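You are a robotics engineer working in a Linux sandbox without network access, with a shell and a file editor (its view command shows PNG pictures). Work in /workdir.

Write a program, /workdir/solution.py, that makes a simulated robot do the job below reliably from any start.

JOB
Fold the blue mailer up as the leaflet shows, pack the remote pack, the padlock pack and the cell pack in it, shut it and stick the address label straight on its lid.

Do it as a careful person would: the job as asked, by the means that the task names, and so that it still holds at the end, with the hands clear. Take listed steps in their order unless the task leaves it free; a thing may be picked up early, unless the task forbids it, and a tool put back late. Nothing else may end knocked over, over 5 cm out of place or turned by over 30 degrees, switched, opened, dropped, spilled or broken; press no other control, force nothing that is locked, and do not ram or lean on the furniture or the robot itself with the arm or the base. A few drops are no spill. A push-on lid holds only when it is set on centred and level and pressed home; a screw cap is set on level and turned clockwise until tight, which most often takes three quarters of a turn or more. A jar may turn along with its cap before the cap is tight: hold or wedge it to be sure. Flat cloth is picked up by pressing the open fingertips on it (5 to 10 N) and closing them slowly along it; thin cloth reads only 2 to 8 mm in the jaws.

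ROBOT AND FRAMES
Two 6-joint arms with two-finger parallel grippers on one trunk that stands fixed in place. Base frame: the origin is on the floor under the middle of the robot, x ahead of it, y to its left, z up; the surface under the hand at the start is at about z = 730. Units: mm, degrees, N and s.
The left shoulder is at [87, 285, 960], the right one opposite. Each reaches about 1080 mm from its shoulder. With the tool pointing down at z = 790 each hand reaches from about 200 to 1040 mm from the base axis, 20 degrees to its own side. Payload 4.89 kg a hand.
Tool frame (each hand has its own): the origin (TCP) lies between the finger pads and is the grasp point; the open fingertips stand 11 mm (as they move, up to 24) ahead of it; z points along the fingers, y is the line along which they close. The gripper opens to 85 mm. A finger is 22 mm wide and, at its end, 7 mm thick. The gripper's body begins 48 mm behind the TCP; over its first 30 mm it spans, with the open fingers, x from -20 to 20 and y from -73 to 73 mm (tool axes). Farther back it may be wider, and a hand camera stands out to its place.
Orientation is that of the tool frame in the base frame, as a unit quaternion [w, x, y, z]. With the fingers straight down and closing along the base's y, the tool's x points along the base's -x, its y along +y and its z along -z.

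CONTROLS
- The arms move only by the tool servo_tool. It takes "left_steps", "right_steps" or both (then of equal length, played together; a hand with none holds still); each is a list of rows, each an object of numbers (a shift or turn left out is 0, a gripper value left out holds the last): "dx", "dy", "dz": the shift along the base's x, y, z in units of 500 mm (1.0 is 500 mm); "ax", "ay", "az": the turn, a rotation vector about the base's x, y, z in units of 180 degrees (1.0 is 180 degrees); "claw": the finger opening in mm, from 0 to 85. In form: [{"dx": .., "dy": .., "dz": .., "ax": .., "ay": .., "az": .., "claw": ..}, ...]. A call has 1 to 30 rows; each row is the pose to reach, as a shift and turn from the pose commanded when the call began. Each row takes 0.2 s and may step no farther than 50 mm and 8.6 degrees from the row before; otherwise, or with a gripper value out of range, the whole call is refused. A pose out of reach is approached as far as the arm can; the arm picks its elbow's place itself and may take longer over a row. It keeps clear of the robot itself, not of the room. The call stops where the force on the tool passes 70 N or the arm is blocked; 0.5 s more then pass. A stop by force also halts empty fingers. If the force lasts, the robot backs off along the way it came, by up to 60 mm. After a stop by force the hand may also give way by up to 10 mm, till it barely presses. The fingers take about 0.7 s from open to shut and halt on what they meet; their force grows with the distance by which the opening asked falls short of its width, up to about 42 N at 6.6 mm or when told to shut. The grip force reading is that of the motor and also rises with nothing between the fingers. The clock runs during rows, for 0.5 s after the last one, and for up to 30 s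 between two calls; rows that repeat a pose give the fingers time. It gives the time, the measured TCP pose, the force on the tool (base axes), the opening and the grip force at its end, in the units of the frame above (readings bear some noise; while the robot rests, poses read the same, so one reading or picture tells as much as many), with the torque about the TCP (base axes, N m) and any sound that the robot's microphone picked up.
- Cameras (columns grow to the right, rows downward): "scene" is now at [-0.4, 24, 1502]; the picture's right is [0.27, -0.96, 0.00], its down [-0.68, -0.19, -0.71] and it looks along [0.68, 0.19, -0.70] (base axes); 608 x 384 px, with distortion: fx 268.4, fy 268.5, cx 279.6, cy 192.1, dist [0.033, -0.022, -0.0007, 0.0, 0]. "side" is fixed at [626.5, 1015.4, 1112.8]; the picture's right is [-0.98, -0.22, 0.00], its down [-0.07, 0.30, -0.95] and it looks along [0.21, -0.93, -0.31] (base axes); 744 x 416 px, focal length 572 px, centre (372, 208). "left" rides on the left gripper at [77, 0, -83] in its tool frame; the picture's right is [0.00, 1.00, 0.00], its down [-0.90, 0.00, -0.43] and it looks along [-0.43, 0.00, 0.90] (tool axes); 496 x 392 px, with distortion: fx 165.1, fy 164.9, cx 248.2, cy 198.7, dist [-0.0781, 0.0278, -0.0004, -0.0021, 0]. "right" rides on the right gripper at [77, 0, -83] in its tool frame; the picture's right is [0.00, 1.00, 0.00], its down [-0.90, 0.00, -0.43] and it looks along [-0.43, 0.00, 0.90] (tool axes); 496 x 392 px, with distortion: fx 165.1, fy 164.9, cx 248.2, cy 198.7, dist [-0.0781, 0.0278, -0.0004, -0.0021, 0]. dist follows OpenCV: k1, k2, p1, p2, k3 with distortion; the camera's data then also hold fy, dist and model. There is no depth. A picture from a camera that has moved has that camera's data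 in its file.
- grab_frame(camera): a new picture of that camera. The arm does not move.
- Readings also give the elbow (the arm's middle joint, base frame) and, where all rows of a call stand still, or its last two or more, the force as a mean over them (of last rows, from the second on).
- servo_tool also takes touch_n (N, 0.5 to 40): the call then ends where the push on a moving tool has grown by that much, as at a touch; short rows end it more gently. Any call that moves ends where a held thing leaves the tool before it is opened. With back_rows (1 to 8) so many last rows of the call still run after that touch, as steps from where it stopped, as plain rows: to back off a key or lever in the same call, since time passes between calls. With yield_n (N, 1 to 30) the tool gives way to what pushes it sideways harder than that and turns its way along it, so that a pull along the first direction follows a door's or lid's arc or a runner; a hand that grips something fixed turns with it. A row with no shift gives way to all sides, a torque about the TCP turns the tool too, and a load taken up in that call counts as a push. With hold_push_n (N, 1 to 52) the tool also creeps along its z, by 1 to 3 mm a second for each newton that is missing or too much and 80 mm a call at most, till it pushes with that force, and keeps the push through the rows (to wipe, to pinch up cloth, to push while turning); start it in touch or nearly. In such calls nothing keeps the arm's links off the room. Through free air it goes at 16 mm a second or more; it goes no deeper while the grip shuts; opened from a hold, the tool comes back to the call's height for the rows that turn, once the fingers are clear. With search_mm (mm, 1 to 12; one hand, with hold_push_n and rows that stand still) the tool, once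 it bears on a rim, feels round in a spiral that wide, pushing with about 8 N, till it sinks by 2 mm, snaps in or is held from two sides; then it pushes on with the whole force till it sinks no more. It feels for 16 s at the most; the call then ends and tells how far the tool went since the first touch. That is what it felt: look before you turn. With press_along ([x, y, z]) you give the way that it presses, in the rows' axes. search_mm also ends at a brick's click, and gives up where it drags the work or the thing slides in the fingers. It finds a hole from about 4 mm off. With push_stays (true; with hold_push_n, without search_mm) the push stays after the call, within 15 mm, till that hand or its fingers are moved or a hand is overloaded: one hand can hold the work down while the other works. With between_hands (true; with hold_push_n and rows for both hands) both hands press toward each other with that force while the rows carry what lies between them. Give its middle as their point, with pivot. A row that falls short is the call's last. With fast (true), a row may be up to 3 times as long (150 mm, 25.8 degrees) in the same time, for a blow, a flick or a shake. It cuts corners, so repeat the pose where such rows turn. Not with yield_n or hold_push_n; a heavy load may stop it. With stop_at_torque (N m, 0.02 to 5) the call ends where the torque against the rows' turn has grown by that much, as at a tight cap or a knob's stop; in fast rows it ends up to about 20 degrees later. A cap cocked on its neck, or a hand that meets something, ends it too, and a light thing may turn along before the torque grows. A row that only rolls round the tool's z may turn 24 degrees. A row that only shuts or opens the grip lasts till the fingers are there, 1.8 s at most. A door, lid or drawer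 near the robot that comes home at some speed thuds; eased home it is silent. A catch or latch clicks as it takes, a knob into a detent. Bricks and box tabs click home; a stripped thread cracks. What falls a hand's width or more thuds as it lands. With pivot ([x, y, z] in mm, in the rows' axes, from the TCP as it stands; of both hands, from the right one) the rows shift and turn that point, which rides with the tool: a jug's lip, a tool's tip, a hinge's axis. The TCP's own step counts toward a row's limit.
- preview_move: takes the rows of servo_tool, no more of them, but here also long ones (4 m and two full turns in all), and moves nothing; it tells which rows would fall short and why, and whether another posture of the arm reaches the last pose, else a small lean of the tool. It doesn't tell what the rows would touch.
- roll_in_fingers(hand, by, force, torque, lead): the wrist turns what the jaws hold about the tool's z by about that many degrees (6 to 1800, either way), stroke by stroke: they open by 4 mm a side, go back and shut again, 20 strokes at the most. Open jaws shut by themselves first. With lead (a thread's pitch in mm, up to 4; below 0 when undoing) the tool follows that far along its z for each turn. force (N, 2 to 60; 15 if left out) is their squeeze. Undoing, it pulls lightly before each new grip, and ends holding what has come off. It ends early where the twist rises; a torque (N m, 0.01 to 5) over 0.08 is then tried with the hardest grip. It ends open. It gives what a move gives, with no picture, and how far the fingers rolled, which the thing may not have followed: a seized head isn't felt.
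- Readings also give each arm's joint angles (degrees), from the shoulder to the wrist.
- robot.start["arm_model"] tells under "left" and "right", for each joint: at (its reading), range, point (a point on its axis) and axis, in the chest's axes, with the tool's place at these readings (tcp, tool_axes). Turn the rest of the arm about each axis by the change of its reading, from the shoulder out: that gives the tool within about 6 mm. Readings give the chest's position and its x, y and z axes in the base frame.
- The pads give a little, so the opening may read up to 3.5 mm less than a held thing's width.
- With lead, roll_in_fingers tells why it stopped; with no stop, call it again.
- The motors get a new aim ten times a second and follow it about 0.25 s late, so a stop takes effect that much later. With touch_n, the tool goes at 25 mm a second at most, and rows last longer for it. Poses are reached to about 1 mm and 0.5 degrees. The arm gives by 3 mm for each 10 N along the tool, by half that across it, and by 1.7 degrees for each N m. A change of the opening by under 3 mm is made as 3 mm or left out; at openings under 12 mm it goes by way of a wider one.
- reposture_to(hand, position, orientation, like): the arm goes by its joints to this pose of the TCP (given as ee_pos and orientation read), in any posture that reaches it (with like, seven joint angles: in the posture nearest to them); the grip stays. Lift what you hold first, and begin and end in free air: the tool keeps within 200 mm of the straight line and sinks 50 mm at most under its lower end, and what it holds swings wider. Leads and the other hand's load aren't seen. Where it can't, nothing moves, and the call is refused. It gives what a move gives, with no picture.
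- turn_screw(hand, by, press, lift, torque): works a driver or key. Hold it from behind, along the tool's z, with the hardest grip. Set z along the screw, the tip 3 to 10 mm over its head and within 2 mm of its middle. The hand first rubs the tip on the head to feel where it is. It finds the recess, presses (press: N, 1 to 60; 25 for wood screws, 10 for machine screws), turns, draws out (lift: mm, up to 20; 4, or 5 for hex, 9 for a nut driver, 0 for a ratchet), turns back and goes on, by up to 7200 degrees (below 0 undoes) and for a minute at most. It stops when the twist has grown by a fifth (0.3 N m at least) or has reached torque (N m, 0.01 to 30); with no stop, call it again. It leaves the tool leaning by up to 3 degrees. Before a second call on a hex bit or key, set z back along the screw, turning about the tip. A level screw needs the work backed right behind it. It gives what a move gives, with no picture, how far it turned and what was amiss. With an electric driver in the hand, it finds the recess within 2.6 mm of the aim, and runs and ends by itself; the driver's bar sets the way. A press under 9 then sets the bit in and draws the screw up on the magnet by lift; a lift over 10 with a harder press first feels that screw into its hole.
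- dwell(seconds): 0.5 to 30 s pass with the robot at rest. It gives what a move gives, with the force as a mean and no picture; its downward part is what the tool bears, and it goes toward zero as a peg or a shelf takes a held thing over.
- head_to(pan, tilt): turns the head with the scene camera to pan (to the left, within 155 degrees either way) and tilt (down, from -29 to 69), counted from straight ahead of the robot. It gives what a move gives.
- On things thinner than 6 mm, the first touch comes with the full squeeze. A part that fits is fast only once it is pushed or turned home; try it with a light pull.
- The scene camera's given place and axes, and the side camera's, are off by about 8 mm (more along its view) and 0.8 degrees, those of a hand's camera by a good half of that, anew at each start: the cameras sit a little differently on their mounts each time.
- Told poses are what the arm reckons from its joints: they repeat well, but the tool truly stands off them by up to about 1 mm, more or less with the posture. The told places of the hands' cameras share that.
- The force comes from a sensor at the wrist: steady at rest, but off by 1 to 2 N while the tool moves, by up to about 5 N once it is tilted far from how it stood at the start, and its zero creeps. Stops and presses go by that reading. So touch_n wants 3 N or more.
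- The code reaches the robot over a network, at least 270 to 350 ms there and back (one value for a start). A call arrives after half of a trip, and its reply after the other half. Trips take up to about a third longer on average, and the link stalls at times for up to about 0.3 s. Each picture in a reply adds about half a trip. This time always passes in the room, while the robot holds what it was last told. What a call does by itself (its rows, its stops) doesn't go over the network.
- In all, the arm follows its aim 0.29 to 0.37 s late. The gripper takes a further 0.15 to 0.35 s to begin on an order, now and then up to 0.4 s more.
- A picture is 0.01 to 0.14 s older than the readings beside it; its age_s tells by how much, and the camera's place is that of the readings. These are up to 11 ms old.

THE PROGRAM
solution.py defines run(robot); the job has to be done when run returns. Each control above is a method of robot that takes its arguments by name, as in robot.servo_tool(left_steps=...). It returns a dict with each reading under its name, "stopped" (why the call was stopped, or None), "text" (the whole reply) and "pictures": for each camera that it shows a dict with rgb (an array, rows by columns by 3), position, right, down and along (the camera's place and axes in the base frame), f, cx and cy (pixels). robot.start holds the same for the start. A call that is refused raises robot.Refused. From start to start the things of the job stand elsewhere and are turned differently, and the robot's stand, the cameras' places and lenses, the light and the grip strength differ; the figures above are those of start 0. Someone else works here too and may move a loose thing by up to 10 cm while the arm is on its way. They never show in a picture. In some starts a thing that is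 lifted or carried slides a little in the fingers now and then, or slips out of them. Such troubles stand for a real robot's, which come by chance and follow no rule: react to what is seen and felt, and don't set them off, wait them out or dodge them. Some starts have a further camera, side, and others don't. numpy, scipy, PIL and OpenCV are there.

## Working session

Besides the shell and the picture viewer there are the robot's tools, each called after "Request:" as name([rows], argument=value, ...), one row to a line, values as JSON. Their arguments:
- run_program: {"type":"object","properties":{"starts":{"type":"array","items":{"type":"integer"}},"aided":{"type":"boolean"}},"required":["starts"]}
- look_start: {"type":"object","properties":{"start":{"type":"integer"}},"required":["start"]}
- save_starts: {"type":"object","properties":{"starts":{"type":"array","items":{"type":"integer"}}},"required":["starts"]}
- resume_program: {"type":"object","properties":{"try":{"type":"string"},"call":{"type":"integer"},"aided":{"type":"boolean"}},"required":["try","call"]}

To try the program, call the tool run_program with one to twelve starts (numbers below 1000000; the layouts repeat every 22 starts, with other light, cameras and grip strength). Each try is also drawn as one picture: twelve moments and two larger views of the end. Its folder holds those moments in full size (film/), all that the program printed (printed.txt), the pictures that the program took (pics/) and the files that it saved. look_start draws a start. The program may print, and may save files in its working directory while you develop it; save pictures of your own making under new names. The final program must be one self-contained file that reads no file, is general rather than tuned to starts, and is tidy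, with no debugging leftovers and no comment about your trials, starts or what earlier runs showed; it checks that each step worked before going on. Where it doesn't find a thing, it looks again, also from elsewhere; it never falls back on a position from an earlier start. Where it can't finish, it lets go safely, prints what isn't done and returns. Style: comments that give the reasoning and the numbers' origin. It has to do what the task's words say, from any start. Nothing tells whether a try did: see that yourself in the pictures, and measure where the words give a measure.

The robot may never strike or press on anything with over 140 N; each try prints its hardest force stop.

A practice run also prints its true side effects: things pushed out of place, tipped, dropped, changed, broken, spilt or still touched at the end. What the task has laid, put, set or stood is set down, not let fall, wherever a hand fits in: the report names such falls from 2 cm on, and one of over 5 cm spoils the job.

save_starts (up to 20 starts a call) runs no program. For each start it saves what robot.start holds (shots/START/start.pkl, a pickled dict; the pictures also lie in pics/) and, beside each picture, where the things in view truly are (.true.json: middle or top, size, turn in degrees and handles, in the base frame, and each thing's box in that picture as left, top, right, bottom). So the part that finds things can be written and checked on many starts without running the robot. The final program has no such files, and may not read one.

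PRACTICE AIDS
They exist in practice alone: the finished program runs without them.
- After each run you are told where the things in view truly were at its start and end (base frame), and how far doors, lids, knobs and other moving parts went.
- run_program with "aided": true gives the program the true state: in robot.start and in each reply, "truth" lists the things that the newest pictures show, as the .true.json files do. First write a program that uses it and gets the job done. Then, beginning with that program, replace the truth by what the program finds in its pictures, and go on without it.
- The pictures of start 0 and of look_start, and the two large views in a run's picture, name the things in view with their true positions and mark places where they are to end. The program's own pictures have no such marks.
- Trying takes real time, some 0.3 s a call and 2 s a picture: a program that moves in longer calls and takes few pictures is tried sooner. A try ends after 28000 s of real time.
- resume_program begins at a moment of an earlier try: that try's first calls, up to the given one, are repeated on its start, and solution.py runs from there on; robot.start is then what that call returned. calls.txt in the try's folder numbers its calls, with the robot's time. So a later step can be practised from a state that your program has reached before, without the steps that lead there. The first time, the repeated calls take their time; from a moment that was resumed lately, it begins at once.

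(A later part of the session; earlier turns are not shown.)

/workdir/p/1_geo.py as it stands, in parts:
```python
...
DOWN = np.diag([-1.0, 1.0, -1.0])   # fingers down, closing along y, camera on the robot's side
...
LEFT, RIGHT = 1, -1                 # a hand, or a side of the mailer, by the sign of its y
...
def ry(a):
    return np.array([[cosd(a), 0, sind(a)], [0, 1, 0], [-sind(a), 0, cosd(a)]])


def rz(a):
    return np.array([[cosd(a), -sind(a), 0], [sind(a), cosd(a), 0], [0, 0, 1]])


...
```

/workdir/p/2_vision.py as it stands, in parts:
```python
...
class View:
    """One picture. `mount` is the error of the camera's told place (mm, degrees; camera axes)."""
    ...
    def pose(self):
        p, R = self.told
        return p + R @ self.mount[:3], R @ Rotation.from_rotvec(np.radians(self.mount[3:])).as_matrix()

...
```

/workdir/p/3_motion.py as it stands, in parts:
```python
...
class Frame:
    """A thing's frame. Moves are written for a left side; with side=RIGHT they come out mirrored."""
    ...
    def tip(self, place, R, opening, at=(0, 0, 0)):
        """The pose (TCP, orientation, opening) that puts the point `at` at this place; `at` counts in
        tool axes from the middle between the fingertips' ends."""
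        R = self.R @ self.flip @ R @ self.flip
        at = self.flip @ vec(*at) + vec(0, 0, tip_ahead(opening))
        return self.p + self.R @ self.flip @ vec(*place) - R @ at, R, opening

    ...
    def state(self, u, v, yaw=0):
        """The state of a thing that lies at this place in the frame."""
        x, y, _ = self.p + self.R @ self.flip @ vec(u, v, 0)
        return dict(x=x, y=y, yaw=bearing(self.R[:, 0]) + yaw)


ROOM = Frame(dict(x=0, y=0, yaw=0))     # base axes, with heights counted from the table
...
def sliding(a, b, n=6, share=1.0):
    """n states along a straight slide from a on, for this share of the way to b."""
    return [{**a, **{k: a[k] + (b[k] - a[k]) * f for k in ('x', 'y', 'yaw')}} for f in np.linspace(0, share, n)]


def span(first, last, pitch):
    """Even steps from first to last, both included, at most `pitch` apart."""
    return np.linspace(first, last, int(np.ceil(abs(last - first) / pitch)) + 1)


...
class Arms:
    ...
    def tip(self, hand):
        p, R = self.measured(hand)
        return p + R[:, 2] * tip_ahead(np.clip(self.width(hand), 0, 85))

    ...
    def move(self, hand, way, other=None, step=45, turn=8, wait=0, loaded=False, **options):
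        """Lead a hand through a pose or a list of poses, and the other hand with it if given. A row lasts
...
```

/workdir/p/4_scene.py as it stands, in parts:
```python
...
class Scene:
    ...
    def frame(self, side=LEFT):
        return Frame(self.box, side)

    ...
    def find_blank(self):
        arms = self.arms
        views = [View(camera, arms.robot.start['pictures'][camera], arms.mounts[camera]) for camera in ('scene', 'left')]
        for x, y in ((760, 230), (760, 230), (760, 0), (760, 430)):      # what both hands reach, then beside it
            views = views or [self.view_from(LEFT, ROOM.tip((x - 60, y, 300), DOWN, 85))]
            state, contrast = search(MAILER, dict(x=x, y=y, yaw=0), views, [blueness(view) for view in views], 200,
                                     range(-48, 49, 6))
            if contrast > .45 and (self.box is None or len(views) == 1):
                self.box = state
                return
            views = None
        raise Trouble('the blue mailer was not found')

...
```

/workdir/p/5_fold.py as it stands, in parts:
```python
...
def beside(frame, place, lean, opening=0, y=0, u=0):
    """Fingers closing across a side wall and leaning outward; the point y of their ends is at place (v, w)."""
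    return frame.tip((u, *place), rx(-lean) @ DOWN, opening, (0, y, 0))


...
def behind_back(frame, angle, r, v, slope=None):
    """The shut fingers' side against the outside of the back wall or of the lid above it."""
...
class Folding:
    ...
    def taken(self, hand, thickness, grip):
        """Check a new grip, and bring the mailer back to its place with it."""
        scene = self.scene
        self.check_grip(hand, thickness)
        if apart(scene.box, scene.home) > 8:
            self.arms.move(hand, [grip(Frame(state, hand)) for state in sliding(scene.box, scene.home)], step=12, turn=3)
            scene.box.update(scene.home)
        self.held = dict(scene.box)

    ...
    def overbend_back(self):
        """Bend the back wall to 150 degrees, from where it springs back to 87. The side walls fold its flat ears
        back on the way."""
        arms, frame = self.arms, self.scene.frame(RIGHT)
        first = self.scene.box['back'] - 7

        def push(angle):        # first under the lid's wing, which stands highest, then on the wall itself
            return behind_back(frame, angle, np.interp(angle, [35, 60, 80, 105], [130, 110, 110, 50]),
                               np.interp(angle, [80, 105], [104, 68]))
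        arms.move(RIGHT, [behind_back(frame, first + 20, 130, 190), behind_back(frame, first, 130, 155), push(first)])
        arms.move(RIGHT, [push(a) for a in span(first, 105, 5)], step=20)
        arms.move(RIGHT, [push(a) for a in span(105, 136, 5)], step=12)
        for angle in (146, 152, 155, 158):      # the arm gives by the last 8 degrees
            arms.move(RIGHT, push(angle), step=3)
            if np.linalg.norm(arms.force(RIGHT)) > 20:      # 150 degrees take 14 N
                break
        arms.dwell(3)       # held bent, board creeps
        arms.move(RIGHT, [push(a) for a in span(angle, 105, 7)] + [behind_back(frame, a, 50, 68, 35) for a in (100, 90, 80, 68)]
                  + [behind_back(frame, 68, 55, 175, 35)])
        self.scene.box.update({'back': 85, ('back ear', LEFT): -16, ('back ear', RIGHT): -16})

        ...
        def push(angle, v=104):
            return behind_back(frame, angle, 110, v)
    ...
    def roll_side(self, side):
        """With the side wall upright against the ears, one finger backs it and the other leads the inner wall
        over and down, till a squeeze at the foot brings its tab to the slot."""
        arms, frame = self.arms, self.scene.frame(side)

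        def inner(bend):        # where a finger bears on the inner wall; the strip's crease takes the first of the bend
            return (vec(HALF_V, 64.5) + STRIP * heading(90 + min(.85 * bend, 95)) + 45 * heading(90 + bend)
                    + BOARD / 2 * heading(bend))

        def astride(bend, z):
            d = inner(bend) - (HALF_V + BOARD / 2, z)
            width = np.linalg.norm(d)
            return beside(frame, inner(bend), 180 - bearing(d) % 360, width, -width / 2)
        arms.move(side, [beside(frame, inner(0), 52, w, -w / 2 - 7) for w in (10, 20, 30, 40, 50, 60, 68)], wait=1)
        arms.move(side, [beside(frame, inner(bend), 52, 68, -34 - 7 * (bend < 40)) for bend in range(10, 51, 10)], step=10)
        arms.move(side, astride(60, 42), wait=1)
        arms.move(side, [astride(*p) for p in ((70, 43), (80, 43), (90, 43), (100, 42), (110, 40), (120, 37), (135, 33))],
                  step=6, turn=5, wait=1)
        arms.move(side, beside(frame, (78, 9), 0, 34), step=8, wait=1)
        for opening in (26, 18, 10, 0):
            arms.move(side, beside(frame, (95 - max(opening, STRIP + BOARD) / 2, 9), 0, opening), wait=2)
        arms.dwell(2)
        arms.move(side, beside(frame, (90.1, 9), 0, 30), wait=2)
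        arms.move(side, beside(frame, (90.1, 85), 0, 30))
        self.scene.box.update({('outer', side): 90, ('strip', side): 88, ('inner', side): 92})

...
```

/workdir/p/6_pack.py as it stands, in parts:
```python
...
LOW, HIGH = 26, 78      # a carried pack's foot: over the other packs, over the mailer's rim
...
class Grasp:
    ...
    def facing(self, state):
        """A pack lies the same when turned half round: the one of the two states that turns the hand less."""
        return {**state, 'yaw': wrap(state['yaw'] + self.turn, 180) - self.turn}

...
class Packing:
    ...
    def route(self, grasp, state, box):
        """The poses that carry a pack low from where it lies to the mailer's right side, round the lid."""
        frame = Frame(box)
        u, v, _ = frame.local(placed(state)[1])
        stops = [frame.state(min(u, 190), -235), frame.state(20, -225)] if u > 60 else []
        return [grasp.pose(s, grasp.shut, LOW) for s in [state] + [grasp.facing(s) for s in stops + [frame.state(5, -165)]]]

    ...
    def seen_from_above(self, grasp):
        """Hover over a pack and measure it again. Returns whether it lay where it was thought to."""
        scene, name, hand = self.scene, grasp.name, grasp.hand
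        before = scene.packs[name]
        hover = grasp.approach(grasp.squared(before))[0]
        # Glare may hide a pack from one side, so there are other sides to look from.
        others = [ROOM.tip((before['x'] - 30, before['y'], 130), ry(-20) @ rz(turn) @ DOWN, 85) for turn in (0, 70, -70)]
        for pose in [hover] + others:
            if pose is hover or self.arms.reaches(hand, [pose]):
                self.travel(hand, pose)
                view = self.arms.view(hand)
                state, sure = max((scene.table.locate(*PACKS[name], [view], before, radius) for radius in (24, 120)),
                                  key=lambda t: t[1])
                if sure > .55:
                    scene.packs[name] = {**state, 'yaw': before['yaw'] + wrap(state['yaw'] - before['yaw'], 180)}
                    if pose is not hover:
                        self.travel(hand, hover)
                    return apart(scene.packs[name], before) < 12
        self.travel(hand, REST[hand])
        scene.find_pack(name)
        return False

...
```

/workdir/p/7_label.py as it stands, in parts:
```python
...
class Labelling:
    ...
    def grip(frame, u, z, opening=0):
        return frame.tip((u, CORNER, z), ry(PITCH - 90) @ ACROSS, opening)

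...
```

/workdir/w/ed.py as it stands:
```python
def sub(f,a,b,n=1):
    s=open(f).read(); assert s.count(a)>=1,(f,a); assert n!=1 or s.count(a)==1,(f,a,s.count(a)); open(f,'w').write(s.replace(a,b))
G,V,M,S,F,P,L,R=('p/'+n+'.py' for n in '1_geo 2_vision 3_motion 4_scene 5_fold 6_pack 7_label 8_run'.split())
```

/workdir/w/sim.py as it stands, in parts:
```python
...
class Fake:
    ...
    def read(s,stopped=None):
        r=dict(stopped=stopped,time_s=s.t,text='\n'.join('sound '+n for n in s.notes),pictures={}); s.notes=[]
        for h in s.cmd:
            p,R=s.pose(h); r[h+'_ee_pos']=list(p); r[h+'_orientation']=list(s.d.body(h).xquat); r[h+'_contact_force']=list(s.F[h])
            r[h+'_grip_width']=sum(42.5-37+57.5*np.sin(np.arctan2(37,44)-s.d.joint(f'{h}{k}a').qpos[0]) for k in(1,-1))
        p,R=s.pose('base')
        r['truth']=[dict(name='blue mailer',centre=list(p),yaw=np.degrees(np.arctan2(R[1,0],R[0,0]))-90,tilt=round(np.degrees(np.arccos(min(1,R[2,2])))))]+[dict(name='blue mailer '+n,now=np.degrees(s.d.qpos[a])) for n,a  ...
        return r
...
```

```bash
cd /workdir; cat p/2_vision.py; awk 'length>120{print FILENAME":"FNR": "length}' p/*.py
```

```text
# ---------------------------------------------------------------- seeing

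MOUNT_SPREAD = [4, 4, 8, .5, .5, .5]    # the task's figures for a hand camera's error (mm, degrees)


def sample(image, xy):
    """Bilinear look-up at an array of (column, row) places; places off the picture give NaN."""
    flat = np.float32(xy).reshape(-1, 2)
    n = len(flat)
    flat = np.resize(flat, (n // 1024 + 1, 1024, 2))       # remap takes no very long rows
    out = cv2.remap(image, flat, None, cv2.INTER_LINEAR, borderMode=cv2.BORDER_CONSTANT, borderValue=(np.nan,) * 4)
    return out.reshape(-1, *image.shape[2:])[:n].reshape(xy.shape[:-1] + image.shape[2:])


class View:
    """One picture. `mount` is the error of the camera's told place (mm, degrees; camera axes)."""

    def __init__(self, camera, picture, mount):
        self.camera, self.mount = camera, mount
        self.rgb = np.float32(picture['rgb'])
        self.told = vec(*picture['position']), np.array([picture[k] for k in ('right', 'down', 'along')], float).T
        self.focal = vec(picture['f'], picture.get('fy', picture['f']))
        self.centre = vec(picture['cx'], picture['cy'])
        self.dist = picture.get('dist', [0] * 5)
        self.bright = self.rgb.max(axis=2)
        # A hand's own fingers fill its picture from 11 degrees under the middle on.
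        self.fingers_row = self.centre[1] + .2 * self.focal[1] if camera in NAME.values() else np.inf

    def pose(self):
        p, R = self.told
        return p + R @ self.mount[:3], R @ Rotation.from_rotvec(np.radians(self.mount[3:])).as_matrix()

    def project(self, points):
        p, R = self.pose()
        q = (points - p) @ R
        x, y = (q[..., k] / np.maximum(q[..., 2], 1) for k in (0, 1))
        k1, k2, p1, p2, k3 = self.dist
        r2 = np.minimum(x * x + y * y, 6)                   # the lens model only holds within the picture
        g = 1 + r2 * (k1 + r2 * (k2 + r2 * k3))
        return np.stack([x * g + 2 * p1 * x * y + p2 * (r2 + 2 * x * x),
                         y * g + p1 * (r2 + 2 * y * y) + 2 * p2 * x * y], -1) * self.focal + self.centre

    def at(self, image, points):
        """The image's values where these points show, NaN where they don't."""
        xy = self.project(points)
        xy[xy[..., 1] > self.fingers_row] = -9
        return sample(image, xy)

    def mask(self, faces):
        """Where these faces would show."""
        mask = np.zeros(self.bright.shape, np.uint8)
        for face, R, p in faces:
            xy = self.project(face.outline @ R.T + p + self.skin(face, R, p))
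            cv2.fillPoly(mask, [np.int32(np.clip(xy, -4000, 4000) * 16)], 1, shift=4)
        return np.float32(mask)

    def skin(self, face, R, p):
        """From a board's middle to the side of it that the camera sees (its cut edges aren't blue)."""
        return R[:, 2] * np.sign(R[:, 2] @ (self.told[0] - p)) * face.thick / 2

    def rim_points(self, faces):
        return np.vstack([face.points @ R.T + p + self.skin(face, R, p) for face, R, p in faces])

    def silhouette(self, faces):
        """Which rim points lie on the outline in this picture, their pixels and the outward normals there."""
        points = self.rim_points(faces)
        xy = self.project(points)
        tangent = self.project(points + np.vstack([face.along @ R.T for face, R, _ in faces])) - xy
        normal = tangent[:, ::-1] * (1, -1) / np.maximum(np.linalg.norm(tangent, axis=1), 1e-6)[:, None]
        mask = self.mask(faces)
        ahead, behind = (sum(sample(mask, xy + k * d * normal) for d in (1.7, 3, 4.5)) / 3 for k in (1, -1))
        index = np.flatnonzero((np.minimum(ahead, behind) < .1) & (np.maximum(ahead, behind) > .7))
        # Rims that show one behind the other are one edge: keep the outermost point in each 3 px square.
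        index = index[np.argsort(-np.abs(ahead - behind)[index] + sample(mask, xy[index]), kind='stable')]
        index = np.sort(index[np.unique(xy[index] // 3, axis=0, return_index=True)[1]])
        return index, xy[index], (normal * np.sign(behind - ahead)[:, None])[index]


def steps_near(view, shade, xy, normal, reach, dim):
    """For each outline point, the nearest strong drop of `shade` along its normal: offsets (px) and
    whether one was found. A drop to less than `dim` of the brightness is a black gripper in front
    of the thing, not its edge."""
    t = np.arange(-reach - 3, reach + 3.1, .5)
    line = xy[:, None] + t[:, None] * normal[:, None]
    level, bright = np.nan_to_num(sample(shade, line), nan=.5), np.nan_to_num(sample(view.bright, line))
    drop = level[:, 3:-9] - level[:, 9:-3]
    best = np.argmax(drop * (1 - .4 * np.abs(t[6:-6]) / reach), axis=1)
    rows = np.arange(len(xy))[:, None]
    window = level[rows, best[:, None] + np.arange(13)]
    inner, outer = window[:, :2].mean(axis=1), window[:, -2:].mean(axis=1)
    # The area under the normalised profile places the edge to a fraction of a pixel.
    filled = np.clip((window[:, 2:-2] - outer[:, None]) / np.maximum(inner - outer, 1e-3)[:, None], 0, 1)
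    offset = t[best + 6] + (filled.sum(axis=1) - 4.5) * .5
    light = bright[rows, best[:, None] + vec(0, 12).astype(int)]
    return offset, (inner - outer > .35) & (inner > .6) & (light[:, 1] > dim * light[:, 0])


def fit(shape, state, views, shades, spread, mounts=(), reaches=(8, 5, 3, 2, 2), dim=.62):
    """Refine a state till the shape's outline lies on the edges in the views.

    shades: one picture per view that is about 1 on the thing and 0 off it. spread: the keys of the state
    that are free, with how far each may be off. mounts: camera mount errors to refine along with it.
    Returns the state and the share of the outline that met an edge within a pixel."""
    keys, start = list(spread), dict(state)
    # The last unknown is how much blur and glare swell the thing on all sides (px).
    sigma = np.r_[[spread[k] for k in keys], MOUNT_SPREAD * len(mounts), .5]
    prior = np.r_[[start.get(k, 0) for k in keys], np.zeros(6 * len(mounts) + 1)]
    x = np.r_[prior[:len(keys)], np.ravel(mounts), 0]

    def apply(x):
        for i, mount in enumerate(mounts):
            mount[:] = x[len(keys) + 6 * i:][:6]
        return {**start, **dict(zip(keys, x))}

    share = 0.0
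    for reach in reaches:
        faces, marks, total = shape.faces(apply(x)), [], 0
        for view, shade in zip(views, shades):
            index, xy, normal = view.silhouette(faces)
            offset, found = steps_near(view, shade, xy, normal, reach, dim)
            marks.append((view, index[found], (xy + offset[:, None] * normal)[found], normal[found]))
            total += len(index)

        def misses(x):
            faces = shape.faces(apply(x))
            return np.concatenate([((view.project(view.rim_points(faces)[index]) - edge) * normal).sum(axis=1)
                                   for view, index, edge, normal in marks]) + x[-1]

        miss = misses(x)
        if len(miss) < 12:
            return apply(x), 0.0
        slope = np.stack([(misses(x + .05 * e) - miss) / .05 for e in np.eye(len(x))], axis=1)
        step = np.zeros(len(x))
        for _ in range(6):
            # Cauchy weights drop false edges; neighbouring points err together, hence only a quarter each.
            weight = .25 / (1 + ((miss + slope @ step) / (.3 * reach)) ** 2) ** 2
            step = -np.linalg.solve(slope.T @ (slope * weight[:, None]) + np.diag(sigma ** -2.),
                                    slope.T @ (weight * miss) + (x - prior) / sigma ** 2)
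        x = x + step
        share = np.sum(np.abs(miss + slope @ step) < 1) / total
    return apply(x), share


def search(shape, state, views, shades, radius, turns):
    """The best place within `radius` mm of the state and at one of these turns from it: where the shade is
    high just inside the outline and low just outside it. Returns the state and that contrast (0 to 1)."""
    pitch = max(3, radius / 20)
    grid = np.arange(-radius, radius + 1, pitch)
    shifts = np.stack([*np.meshgrid(grid, grid), np.zeros((len(grid),) * 2)], -1).reshape(-1, 1, 3)
    shades = [cv2.GaussianBlur(np.clip(shade, 0, 1), (0, 0), 1) for shade in shades]
    best = -1, state
    for turn in turns:
        turned = {**state, 'yaw': state['yaw'] + turn}
        faces, score, count = shape.faces(turned), np.zeros(len(shifts)), 1
        for view, shade in zip(views, shades):
            index, _, normal = view.silhouette(faces)
            every = len(index) // 70 + 1
            if len(index):
                xy = view.project(view.rim_points(faces)[index[::every]] + shifts)
                gap = normal[::every] * (2 + pitch / 3)
                score += np.nansum(sample(shade, xy - gap) - sample(shade, xy + gap), axis=1)
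                count += len(gap)
        k = np.argmax(score)
        if score[k] / count > best[0]:
            best = score[k] / count, {**turned, 'x': state['x'] + shifts[k, 0, 0], 'y': state['y'] + shifts[k, 0, 1]}
    return best[1], best[0]


def gauge(state, view, shade, crease, angles):
    """The state with that one of the crease's angles at which the mailer covers the most blue and the least
    else. The black grippers count for neither."""
    evidence = np.where(view.bright > 45, np.clip(shade, 0, 1) - .5, 0)
    tries = [{**state, crease: angle} for angle in angles]
    # Where blue shows against blue the picture tells nothing, and a pixel's worth per degree keeps the old angle.
    return max(tries, key=lambda t: (view.mask(MAILER.faces(t)) * evidence).sum() - .5 * abs(t[crease] - state[crease]))


def blueness(view):
    """About 1 on the mailer, whether lit or shaded, and 0 on the table; the table is warm and the board is
    the only large cold thing."""
    tint = (view.rgb[..., 2] - view.rgb[..., 0]) / (cv2.GaussianBlur(view.bright, (0, 0), 2) + 15)
    return np.float32((tint + .2) / .62)


def relative_colours(view, table):
    """The picture divided by the table's colour in it, which takes out the light's cast and strength."""
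    seen = view.at(view.rgb, table.cells[::6, ::6]).reshape(-1, 3)
    seen = seen[np.isfinite(seen[:, 0])]
    wood = seen[(seen[:, 0] > 60) & (seen[:, 2] < .85 * seen[:, 0])]
    if len(wood) < 20:
        raise Trouble('no table in the picture')
    return cv2.split(view.rgb / np.median(wood, axis=0))


def shade_of(colour, view, table):
    """About 1 on a thing of this colour and 0 elsewhere. Against the table's (1, 1, 1), white paper reads
    about (1.1, 1.3, 1.8), the yellow pack (1.1, 1.1, 0.5) and the green one (0.4, 1.0, 0.7)."""
    r, g, b = relative_colours(view, table)
    level = cv2.GaussianBlur(g, (0, 0), 1.5) + .1
    green = (g - r - 2 * np.maximum(b - g, 0)) / level / .45
    # In glare the yellow pack burns out in red and green alike, which the redder table does not.
    red8, green8, blue8 = cv2.split(view.rgb)
    burnt = np.clip(np.minimum.reduce([(red8 - 230) / 10, (green8 - red8 + 17) / 14, (green8 - blue8 - 15) / 20]), 0, 1)
    shade = {'white': np.minimum((b - r) / level / .35, (r - .4) / .6), 'green': green,
             'yellow': np.maximum((g - b) / level / .3 - 2 * np.maximum(green - .35, 0), burnt)}[colour]
    return np.float32(np.clip(shade, 0, 1.5))


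def disc(radius):
    return cv2.getStructuringElement(cv2.MORPH_ELLIPSE, (2 * int(radius) + 1,) * 2)


class Table:
    """The table seen from above, in cells of 2 mm: its front edge and what lies on it."""

    CELL = 2.0

    def __init__(self, views, blank):
        self.edge, self.yaw = self.front_edge(views, blank)
        self.frame = Frame(dict(x=self.edge, y=blank['y'], yaw=self.yaw))
        # As deep as the arms reach, and wide enough for everything that lies round the blank.
        self.u, self.v = np.arange(0, 470, self.CELL), np.arange(-720, 420, self.CELL)
        u, v = np.meshgrid(self.u, self.v, indexing='ij')
        self.cells = np.stack([u, v, 0 * u], -1) @ self.frame.R.T + self.frame.p

    @staticmethod
    def front_edge(views, blank):
        """The line in front of the blank's middle at which the yellow of the top ends: its x and its turn."""
        x, y = np.meshgrid(np.arange(blank['x'] - 260, blank['x'] - 30), np.arange(-330, 300, 6.), indexing='ij')
        best = -np.inf, None
        for yaw in np.arange(-8, 8.1, .5):
            points = np.stack([x - y * sind(yaw), y + blank['y'], 0 * x + TABLE], -1)
            yellow = np.array([view.at(view.rgb[..., 1] - view.rgb[..., 2], points) for view in views])
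            rise = np.nan_to_num(np.clip(yellow[:, 6:] - yellow[:, :-6], -25, 25))
            # The mailer's own rim is such a rise too; leave out whatever is blue.
            rise[np.nan_to_num(np.minimum(yellow[:, 6:], yellow[:, :-6])) < -3] = 0
            score = cv2.GaussianBlur(rise.sum(axis=(0, 2))[:, None], (0, 0), 2).ravel()
            if score.max() > best[0]:
                best = score.max(), (x[np.argmax(score) + 3, 0], yaw)
        return best[1]

    def from_above(self, images, views, height=0):
        """Each image's values over the cells, raised to this height."""
        return np.array([view.at(image, self.cells + (0, 0, height)) for image, view in zip(images, views)])

    def map(self, views, known):
        """Mark what is on the table besides the known (shape, state) things: `low` wherever the steepest view
        shows no bare wood, `tall` where that patch is wider than a lead's plug. A grey case lit by the table
        has the wood's hue at a third of its brightness, so deep shadow has to count as a thing too."""
        images = []
        for view in views:
            r, g, b = (cv2.GaussianBlur(c, (0, 0), .7) for c in relative_colours(view, self))
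            other = np.float32((np.abs(b - r) > .22 * g) | (np.abs(g - r) > .17 * g) | (g < .45))
            other[cv2.dilate(view.mask([f for shape, state in known for f in shape.faces(state)]), disc(3)) > 0] = -9
            images.append(other)
        values = self.from_above(images, views)
        slant = np.array([np.linalg.norm(self.cells - view.told[0], axis=2) / (view.told[0][2] - TABLE)
                          for view in views])
        steepest = np.take_along_axis(values, np.argmin(np.where(values >= 0, slant, 99), axis=0)[None], axis=0)[0]
        unseen = np.isnan(values).all(axis=0)
        self.low = (steepest > .45) | unseen
        solid = cv2.morphologyEx(np.uint8(self.low), cv2.MORPH_CLOSE, disc(4 / self.CELL))
        self.tall = cv2.morphologyEx(solid, cv2.MORPH_OPEN, disc(16 / self.CELL)) > 0

    def under(self, shape, state, margin=0):
        """The cells that a thing covers, and so many mm round it."""
        mask = np.zeros(self.cells.shape[:2], np.uint8)
        for face, R, p in shape.faces(state):
            cv2.fillPoly(mask, [np.int32(np.round(self.index(face.outline @ R.T + p)[:, ::-1]))], 1)
        return cv2.dilate(mask, disc(margin / self.CELL)) > 0

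    def index(self, points):
        return (((points - self.frame.p) @ self.frame.R)[..., :2] - (self.u[0], self.v[0])) / self.CELL

    def distance(self, mask, points):
        """How far each point is, seen from above, from the nearest marked cell."""
        field = np.minimum(cv2.distanceTransform(np.uint8(~mask), cv2.DIST_L2, 3), 1000) * self.CELL
        i, j = np.moveaxis(np.int32(np.clip(np.round(self.index(points)), 0, vec(*mask.shape) - 1)), -1, 0)
        return field[i, j]

    def find(self, block, colour, views, lifted=0):
        """Where on the whole table a block of this colour lies: its state and how sure that is (0 to 1)."""
        values = self.from_above([np.minimum(shade_of(colour, view, self), 1) for view in views], views,
                                 lifted + block.size[2])
        top = np.nansum(values, axis=0) / np.maximum(np.isfinite(values).sum(axis=0), 1.5)
        # Blobs of about a pack's size; cables and plugs are too thin and the leaflet is too wide.
        blobs = cv2.GaussianBlur(top, (0, 0), 13 / self.CELL) - cv2.GaussianBlur(top, (0, 0), 45 / self.CELL)
        tries = []
        while len(tries) < 8 and not any(sure > .75 for _, sure in tries):
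            spot = self.cells[np.unravel_index(np.argmax(blobs), blobs.shape)]
            blobs[np.linalg.norm(self.cells - spot, axis=2) < 45] = -1
            tries.append(self.locate(block, colour, views, dict(x=spot[0], y=spot[1], z=lifted, yaw=0), 21))
        return max(tries, key=lambda t: t[1])

    def locate(self, block, colour, views, state, radius):
        """The block's state within `radius` mm of this one, at any turn, and how sure that is (0 to 1)."""
        middle = placed(state)[1]
        views = [view for view in views if np.isfinite(view.at(view.bright, middle))]
        views = sorted(views, key=lambda view: np.linalg.norm(view.told[0] - middle))[:3]
        if not views:
            return state, 0.0
        # Closing by 10 mm fills in the print and the barcode sticker and leaves the outline as it is.
        shades = [cv2.morphologyEx(shade_of(colour, view, self), cv2.MORPH_CLOSE,
                                   disc(1 + 10 * view.focal[0] / ((middle - view.told[0]) @ view.told[1][:, 2])))
                  for view in views]
        state, _ = search(block, state, views, shades, radius, range(-90, 90, 10))
        # Glare pales a colour, so take the thing's own level as 1.
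        shades = [shade / np.float32(np.clip(np.percentile(np.r_[shade[view.mask(block.faces(state)) > 0], 0], 60),
                                             .5, 1.5)) for view, shade in zip(views, shades)]
        # The sides may be too dark to show their colour, so the top alone is tried as well.
        length, width, height = block.size
        lifted = state.get('z', 0)
        tries = [fit(shape, {**state, 'z': z}, views, shades, dict(x=15, y=15, yaw=15), reaches=(5, 3, 2, 2), dim=0)
                 for shape, z in ((block, lifted), (Block(length, width, 0), lifted + height))]
        state, share = max(tries, key=lambda t: t[1])
        return {**state, 'z': lifted, 'yaw': wrap(state['yaw'], 180)}, share


PACKS = {'remote pack': (Block(76, 46, 18), 'white'),       # sizes measured on the things
         'padlock pack': (Block(58, 40, 17), 'yellow'),
         'cell pack': (Block(54, 36, 16), 'green')}
LABEL = Block(44, 89, 0)
FEEDER = 76.0       # height at which the feeder offers the label
p/4_scene.py:62: 121
p/5_fold.py:158: 121
p/5_fold.py:226: 128
p/5_fold.py:285: 123
p/5_fold.py:287: 122
p/6_pack.py:109: 124
p/6_pack.py:189: 121
```

```bash
cd /workdir; python - <<'E'
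exec(open('w/ed.py').read())
s=open(G).read()
open(G,'w').write('''"""Fold the blue mailer, put the three packs in it, shut it and stick the address label on its lid.

Seeing: the outlines of the mailer (a tree of hinged panels), the packs and the label are fitted to the colour edges
in the hand cameras' pictures. Moving: every pose is written in the frame of the thing that it works on. Each step
begins with a look and ends with a check by eye, ear or the jaws' opening; a step that fails is begun again.

Units are mm, degrees, N and s. Sizes were measured on the things, and the angles to which the creases are bent come
from how this board springs back.
"""
'''+s)
sub(S,"""        views = [View(camera, arms.robot.start['pictures'][camera], arms.mounts[camera]) for camera in ('scene', 'left')]""",
"""        pictures = arms.robot.start['pictures']
        views = [View(camera, pictures[camera], arms.mounts[camera]) for camera in ('scene', 'left')]""")
sub(F,"""            self.arms.move(hand, [grip(Frame(state, hand)) for state in sliding(scene.box, scene.home)], step=12, turn=3)""",
"""            way = [grip(Frame(state, hand)) for state in sliding(scene.box, scene.home)]
            self.arms.move(hand, way, step=12, turn=3)""")
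sub(F,"""        arms.move(RIGHT, [push(a) for a in span(angle, 105, 7)] + [behind_back(frame, a, 50, 68, 35) for a in (100, 90, 80, 68)]
                  + [behind_back(frame, 68, 55, 175, 35)])""",
"""        arms.move(RIGHT, [push(a) for a in span(angle, 105, 7)]
                  + [behind_back(frame, a, 50, 68, 35) for a in (100, 90, 80, 68)]
                  + [behind_back(frame, 68, 55, 175, 35)])""")
sub(F,"""        arms.move(side, [beside(frame, inner(bend), 52, 68, -34 - 7 * (bend < 40)) for bend in range(10, 51, 10)], step=10)""",
"""        arms.move(side, [beside(frame, inner(bend), 52, 68, -34 - 7 * (bend < 40)) for bend in range(10, 51, 10)],
                  step=10)""")
sub(F,"""        arms.move(side, [astride(*p) for p in ((70, 43), (80, 43), (90, 43), (100, 42), (110, 40), (120, 37), (135, 33))],
                  step=6, turn=5, wait=1)""",
"""        way = (70, 43), (80, 43), (90, 43), (100, 42), (110, 40), (120, 37), (135, 33)
        arms.move(side, [astride(bend, z) for bend, z in way], step=6, turn=5, wait=1)""")
sub(P,"""        return [grasp.pose(s, grasp.shut, LOW) for s in [state] + [grasp.facing(s) for s in stops + [frame.state(5, -165)]]]""",
"""        stops = [grasp.facing(stop) for stop in stops + [frame.state(5, -165)]]
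        return [grasp.pose(stop, grasp.shut, LOW) for stop in [state] + stops]""")
sub(P,"""        others = [ROOM.tip((before['x'] - 30, before['y'], 130), ry(-20) @ rz(turn) @ DOWN, 85) for turn in (0, 70, -70)]""",
"""        others = [ROOM.tip((before['x'] - 30, before['y'], 130), ry(-20) @ rz(turn) @ DOWN, 85)
                  for turn in (0, 70, -70)]""")
E
awk 'length>120{print FILENAME":"FNR": "length}' p/*.py
echo "-- 31"; grep -n -B6 -A3 "EXC" runs/038_start31/log.txt | w/fl | head -24; echo "-- 22"; grep -n -B4 "EXC.*came down" runs/038_start22/log.txt runs/038_start38/log.txt | cut -d/ -f2- | w/fl | head -24
```

```text
-- 31
40-#98 travel6 L(-123,255,260)w85
41-#99 travel6 R(136,-264,69)w60
42-  see#100 cel 0.86 err(3.4,-0.9,-0.6)
43-  see#100 cel 0.86 err(3.4,-0.9,-0.6)
44-#101 picked5 R(140,-265,69)w60
45-#102 picked6 R(155,-280,47)w60 |right hand out of reach, approached as far as the arm can: row 8 (row 8: joint 3 at its end (1 is at the shoulder); short by 5.0 mm and 0.0 degrees)
46:EXC Trouble('a pose was out of reach') @ move:640 < picked:1532 < __enter__:141 < park:1574
47-#103 let_go14 L(-123,255,260)w85
48-#104 let_go14 L(-123,255,260)w85
49-#105 let_go14 R(151,-277,51)w80
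--
57-  see#143 cel 0.81 err(3.4,0.4,-0.4)
58-#144 picked5 R(140,-275,72)w50
59-#145 picked6 R(164,-285,10)w50
60-#146 picked10 R(164,-285,11)w36 cell(160,-283,8,-24,0)
61-#147 carry1 R(163,-285,37)w36 cell(160,-284,34,-24,0)
62-#148 carry1 R(58,-350,36)w34 STOP:in row 6 : the held thing left the tool cell(104,-316,8,52,0)
63:EXC Trouble('something slipped out of the right hand') @ move:652 < carry:1554 < park:1575 < make_room:1592
64-#149 let_go14 L(-124,256,260)w85
65-#150 let_go14 L(-124,256,260)w85
66-#151 let_go14 R(56,-349,39)w54
--
370-#487 view_from1 L(133,263,142)w85
371-  see#488 add 1.00 err(-2.6,0.9,0.7)
-- 22
038_start22/log.txt-16-  see#36 rem 1.00 err(0.0,-1.1,-0.3)
038_start22/log.txt-17-  see#36 rem 1.00 err(0.0,-1.1,-0.3)
038_start22/log.txt-18-#37 picked5 R(-153,-118,75)w60
038_start22/log.txt-19-#38 picked6 R(-147,-125,19)w60 STOP:in row 15 : touch 
038_start22/log.txt:20:EXC Trouble('the fingers came down on something beside the remote pack') @ picked:1534 < __enter__:141 < park:1574 < make_room:1592
--
038_start38/log.txt-16-  see#35 rem 1.00 err(-0.0,0.3,0.0)
038_start38/log.txt-17-  see#35 rem 1.00 err(-0.0,0.3,0.0)
038_start38/log.txt-18-#36 picked5 R(-160,-230,75)w60
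038_start38/log.txt-19-#37 picked6 R(-152,-224,19)w60 STOP:in row 15 : touch 
038_start38/log.txt:20:EXC Trouble('the fingers came down on something beside the remote pack') @ picked:1534 < __enter__:141 < park:1574 < make_room:1592
```

```bash
cd /workdir; w/build dev "CHEAT=0" 2>&1 | grep -v pyflakes; tail -3 solution.py
```

```text
    SPY=_Spy(robot); _run(SPY); _log(f"== end call {SPY.n} t={SPY.last['time_s']:.0f}")
CHEAT=0;UPTO=99;RESUME=None
CHEAT=0
```

Request:
run_program(starts=[25,26,27,30,35,36,40,41,42,43,46,56], aided=true)

```text
start 25: the program ran to its end; ended at 879 s after 462 calls; force stops 0; side effects: none; picture: runs/046_start25/film.png
truly, at the start (base frame, mm): blue mailer middle [752.0, 160.0, 731.0], turned -103.0 degrees; remote pack middle [691.0, -87.0, 739.0], turned -99.0 degrees; blue mailer inside top [756.0, 160.0, 733.0], turned -103.0 degrees; padlock pack middle [924.0, -86.0, 738.0], turned 93.0 degrees; cell pack middle [839.0, -70.0, 738.0], turned 85.0 degrees; address label middle [914.0, 462.0, 806.0], turned -98.0 degrees; blue mailer left front ear middle [698.0, 288.0, 731.0], turned to -0.0 degrees (shut 90.0, open 0.0); blue mailer front wall middle [672.0, 179.0, 731.0], turned to 0.0 degrees (shut 90.0, open 0.0); blue mailer left outer wall middle [780.0, 282.0, 731.0], turned to -0.0 degrees (shut 90.0, open 0.0); blue mailer left wall top middle [788.0, 316.0, 731.0], turned to -0.0 degrees (shut 90.0, open 0.0); green lead middle [727.0, -170.0, 734.0]; blue mailer left inner wall middle [796.0, 349.0, 731.0], turned to -0.0 degrees (shut 90.0, open 0.0); black lead middle [726.0, -275.0, 734.0]; blue mailer right inner wall middle [709.0, -28.0, 731.0], turned to -0.0 degrees (shut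 90.0, open 0.0); blue mailer right front ear middle [647.0, 69.0, 731.0], turned to -0.0 degrees (shut 90.0, open 0.0); blue mailer right wall top middle [716.0, 5.0, 731.0], turned to -0.0 degrees (shut 90.0, open 0.0)
truly, at the end (base frame, mm): blue mailer middle [686.0, 218.0, 731.0], turned -89.0 degrees; remote pack middle [691.0, 267.0, 742.0], turned -92.0 degrees; blue mailer inside top [690.0, 218.0, 733.0], turned -89.0 degrees; padlock pack middle [694.0, 165.0, 741.0], turned 95.0 degrees; cell pack middle [691.0, 214.0, 741.0], turned 91.0 degrees; address label middle [686.0, 221.0, 794.0], turned -90.0 degrees; blue mailer left wall top middle [684.0, 308.0, 794.0], turned to 93.6 degrees (shut 90.0, open 0.0); blue mailer left front ear middle [655.0, 308.0, 762.0], turned to 89.4 degrees (shut 90.0, open 0.0); blue mailer left outer wall middle [684.0, 312.0, 763.0], turned to 89.6 degrees (shut 90.0, open 0.0); blue mailer left lid wing middle [686.0, 299.0, 769.0], turned to 92.2 degrees (shut 90.0, open 0.0); blue mailer left inner wall middle [684.0, 305.0, 763.0], turned to 85.7 degrees (shut 90.0, open 0.0); blue mailer left back ear middle [712.0, 309.0, 761.0], turned to 89.5 degrees (shut 90.0, open 0.0); white lead middle [726.0, -380.0, 734.0]; blue mailer lid middle [686.0, 218.0, 792.0], turned to 91.5 degrees (shut 90.0, open 0.0); black lead middle [726.0, -275.0, 734.0]; blue mailer front wall middle [634.0, 217.0, 763.0], turned to 89.3 degrees (shut 90.0, open 0.0)
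truly, parts that move: blue mailer left front ear turns from 90 (shut) to 0 (open) degrees: -0 at the start, -0 to 172 on the way, 89.4 at the end; blue mailer front wall turns from 90 (shut) to 0 (open) degrees: 0 at the start, 0 to 95.4 on the way, 89.3 at the end; blue mailer left outer wall turns from 90 (shut) to 0 (open) degrees: -0 at the start, -0 to 90.4 on the way, 89.6 at the end; blue mailer left wall top turns from 90 (shut) to 0 (open) degrees: -0 at the start, -0 to 99.4 on the way, 93.6 at the end; blue mailer left inner wall turns from 90 (shut) to 0 (open) degrees: -0 at the start, -0 to 109.9 on the way, 85.7 at the end; blue mailer right inner wall turns from 90 (shut) to 0 (open) degrees: -0 at the start, -0 to 109.5 on the way, 94.5 at the end; blue mailer right front ear turns from 90 (shut) to 0 (open) degrees: -0 at the start, -0 to 172 on the way, 89.4 at the end; blue mailer right wall top turns from 90 (shut) to 0 (open) degrees: -0 at the start, -0 to 99.2 on the way, 84.8 at the end
The label lies 5 mm from the middle of the lid, turned by -1 degrees.
The mailer is folded, packed, shut and labelled.

start 26: the program ran to its end; ended at 930 s after 488 calls; force stops 0; side effects: none; picture: runs/046_start26/film.png
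truly, at the start (base frame, mm): blue mailer middle [753.0, 316.0, 731.0], turned -85.0 degrees; remote pack middle [691.0, 101.0, 739.0], turned -3.0 degrees; blue mailer inside top [757.0, 316.0, 733.0], turned -85.0 degrees; padlock pack middle [770.0, 15.0, 738.0], turned -48.0 degrees; cell pack middle [1008.0, 184.0, 738.0], turned -40.0 degrees; address label middle [940.0, 577.0, 806.0], turned -113.0 degrees; blue mailer left front ear middle [662.0, 421.0, 731.0], turned to -0.0 degrees (shut 90.0, open 0.0); blue mailer left inner wall middle [737.0, 509.0, 731.0], turned to -0.0 degrees (shut 90.0, open 0.0); blue mailer left wall top middle [739.0, 475.0, 731.0], turned to -0.0 degrees (shut 90.0, open 0.0); blue mailer left outer wall middle [742.0, 441.0, 731.0], turned to -0.0 degrees (shut 90.0, open 0.0); blue mailer front wall middle [670.0, 309.0, 731.0], turned to 0.0 degrees (shut 90.0, open 0.0); green lead middle [777.0, -70.0, 734.0]; blue mailer right front ear middle [681.0, 197.0, 731.0], turned to -0.0 degrees (shut 90.0, open 0.0); blue mailer right inner wall middle [769.0, 123.0, 731.0], turned to -0.0 degrees (shut 90.0, open 0.0); blue mailer left back ear middle [825.0, 435.0, 731.0], turned to 0.0 degrees (shut 90.0, open 0.0); blue mailer right wall top middle [766.0, 157.0, 731.0], turned to -0.0 degrees (shut 90.0, open 0.0)
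truly, at the end (base frame, mm): blue mailer middle [723.0, 215.0, 731.0], turned -90.0 degrees; remote pack middle [730.0, 266.0, 742.0], turned -92.0 degrees; blue mailer inside top [727.0, 215.0, 733.0], turned -90.0 degrees; padlock pack middle [729.0, 161.0, 741.0], turned -90.0 degrees; cell pack middle [729.0, 210.0, 741.0], turned -90.0 degrees; address label middle [725.0, 216.0, 794.0], turned -87.0 degrees; blue mailer left wall top middle [723.0, 305.0, 794.0], turned to 93.9 degrees (shut 90.0, open 0.0); blue mailer left front ear middle [694.0, 305.0, 762.0], turned to 89.4 degrees (shut 90.0, open 0.0); blue mailer left outer wall middle [723.0, 309.0, 763.0], turned to 89.6 degrees (shut 90.0, open 0.0); blue mailer left lid wing middle [725.0, 297.0, 769.0], turned to 90.5 degrees (shut 90.0, open 0.0); blue mailer left inner wall middle [723.0, 302.0, 763.0], turned to 85.5 degrees (shut 90.0, open 0.0); blue mailer left back ear middle [751.0, 305.0, 761.0], turned to 89.5 degrees (shut 90.0, open 0.0); blue mailer lid middle [723.0, 215.0, 792.0], turned to 91.5 degrees (shut 90.0, open 0.0); blue mailer front wall middle [671.0, 215.0, 763.0], turned to 89.3 degrees (shut 90.0, open 0.0); blue mailer tuck flap middle [674.0, 215.0, 762.0], turned to 88.1 degrees (shut 90.0, open 0.0); white lead middle [776.0, -280.0, 734.0]
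truly, parts that move: blue mailer left front ear turns from 90 (shut) to 0 (open) degrees: -0 at the start, -0 to 171.4 on the way, 89.4 at the end; blue mailer left inner wall turns from 90 (shut) to 0 (open) degrees: -0 at the start, -0 to 109.5 on the way, 85.5 at the end; blue mailer left wall top turns from 90 (shut) to 0 (open) degrees: -0 at the start, -0 to 99.3 on the way, 93.9 at the end; blue mailer left outer wall turns from 90 (shut) to 0 (open) degrees: -0 at the start, -0 to 90.4 on the way, 89.6 at the end; blue mailer front wall turns from 90 (shut) to 0 (open) degrees: 0 at the start, 0 to 95.7 on the way, 89.3 at the end; blue mailer right front ear turns from 90 (shut) to 0 (open) degrees: -0 at the start, -0 to 172 on the way, 89.4 at the end; blue mailer right inner wall turns from 90 (shut) to 0 (open) degrees: -0 at the start, -0 to 109.7 on the way, 93.1 at the end; blue mailer left back ear turns from 90 (shut) to 0 (open) degrees: 0 at the start, -12.6 to 172 on the way, 89.5 at the end
Could not lay the label on the lid: the label clings to its feeder.
The label lies 2 mm from the middle of the lid, turned by 3 degrees.
The mailer is folded, packed, shut and labelled.

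start 27: the program ran to its end; ended at 1012 s after 507 calls; force stops 0; side effects: none; picture: runs/046_start27/film.png
truly, at the start (base frame, mm): blue mailer middle [705.0, 253.0, 731.0], turned -81.0 degrees; remote pack middle [650.0, 16.0, 739.0], turned -17.0 degrees; blue mailer inside top [709.0, 254.0, 733.0], turned -81.0 degrees; padlock pack middle [793.0, -25.0, 738.0], turned -109.0 degrees; cell pack middle [881.0, 30.0, 738.0], turned 25.0 degrees; address label middle [896.0, 514.0, 806.0], turned -102.0 degrees; blue mailer left front ear middle [608.0, 352.0, 731.0], turned to -0.0 degrees (shut 90.0, open 0.0); blue mailer left wall top middle [681.0, 411.0, 731.0], turned to -0.0 degrees (shut 90.0, open 0.0); blue mailer left inner wall middle [676.0, 445.0, 731.0], turned to -0.0 degrees (shut 90.0, open 0.0); blue mailer front wall middle [623.0, 241.0, 731.0], turned to 0.0 degrees (shut 90.0, open 0.0); blue mailer left outer wall middle [686.0, 377.0, 731.0], turned to -0.0 degrees (shut 90.0, open 0.0); green lead middle [727.0, -120.0, 734.0]; black lead middle [727.0, -225.0, 734.0]; blue mailer right front ear middle [641.0, 130.0, 731.0], turned to -0.0 degrees (shut 90.0, open 0.0); blue mailer right inner wall middle [734.0, 61.0, 731.0], turned to -0.0 degrees (shut 90.0, open 0.0); blue mailer left back ear middle [769.0, 376.0, 731.0], turned to 0.0 degrees (shut 90.0, open 0.0)
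truly, at the end (base frame, mm): blue mailer middle [687.0, 217.0, 731.0], turned -93.0 degrees; remote pack middle [696.0, 267.0, 742.0], turned -94.0 degrees; blue mailer inside top [691.0, 217.0, 733.0], turned -93.0 degrees; padlock pack middle [693.0, 163.0, 741.0], turned -89.0 degrees; cell pack middle [692.0, 213.0, 741.0], turned 89.0 degrees; address label middle [690.0, 221.0, 794.0], turned -93.0 degrees; blue mailer left wall top middle [691.0, 307.0, 794.0], turned to 90.8 degrees (shut 90.0, open 0.0); blue mailer left front ear middle [662.0, 308.0, 762.0], turned to 89.4 degrees (shut 90.0, open 0.0); blue mailer left outer wall middle [691.0, 310.0, 763.0], turned to 89.6 degrees (shut 90.0, open 0.0); blue mailer left lid wing middle [692.0, 298.0, 769.0], turned to 92.4 degrees (shut 90.0, open 0.0); blue mailer left inner wall middle [691.0, 303.0, 764.0], turned to 88.5 degrees (shut 90.0, open 0.0); blue mailer left back ear middle [719.0, 306.0, 761.0], turned to 89.5 degrees (shut 90.0, open 0.0); white lead middle [726.0, -330.0, 734.0]; blue mailer lid middle [687.0, 217.0, 792.0], turned to 91.5 degrees (shut 90.0, open 0.0); blue mailer front wall middle [635.0, 219.0, 763.0], turned to 89.3 degrees (shut 90.0, open 0.0); blue mailer tuck flap middle [638.0, 219.0, 762.0], turned to 88.1 degrees (shut 90.0, open 0.0)
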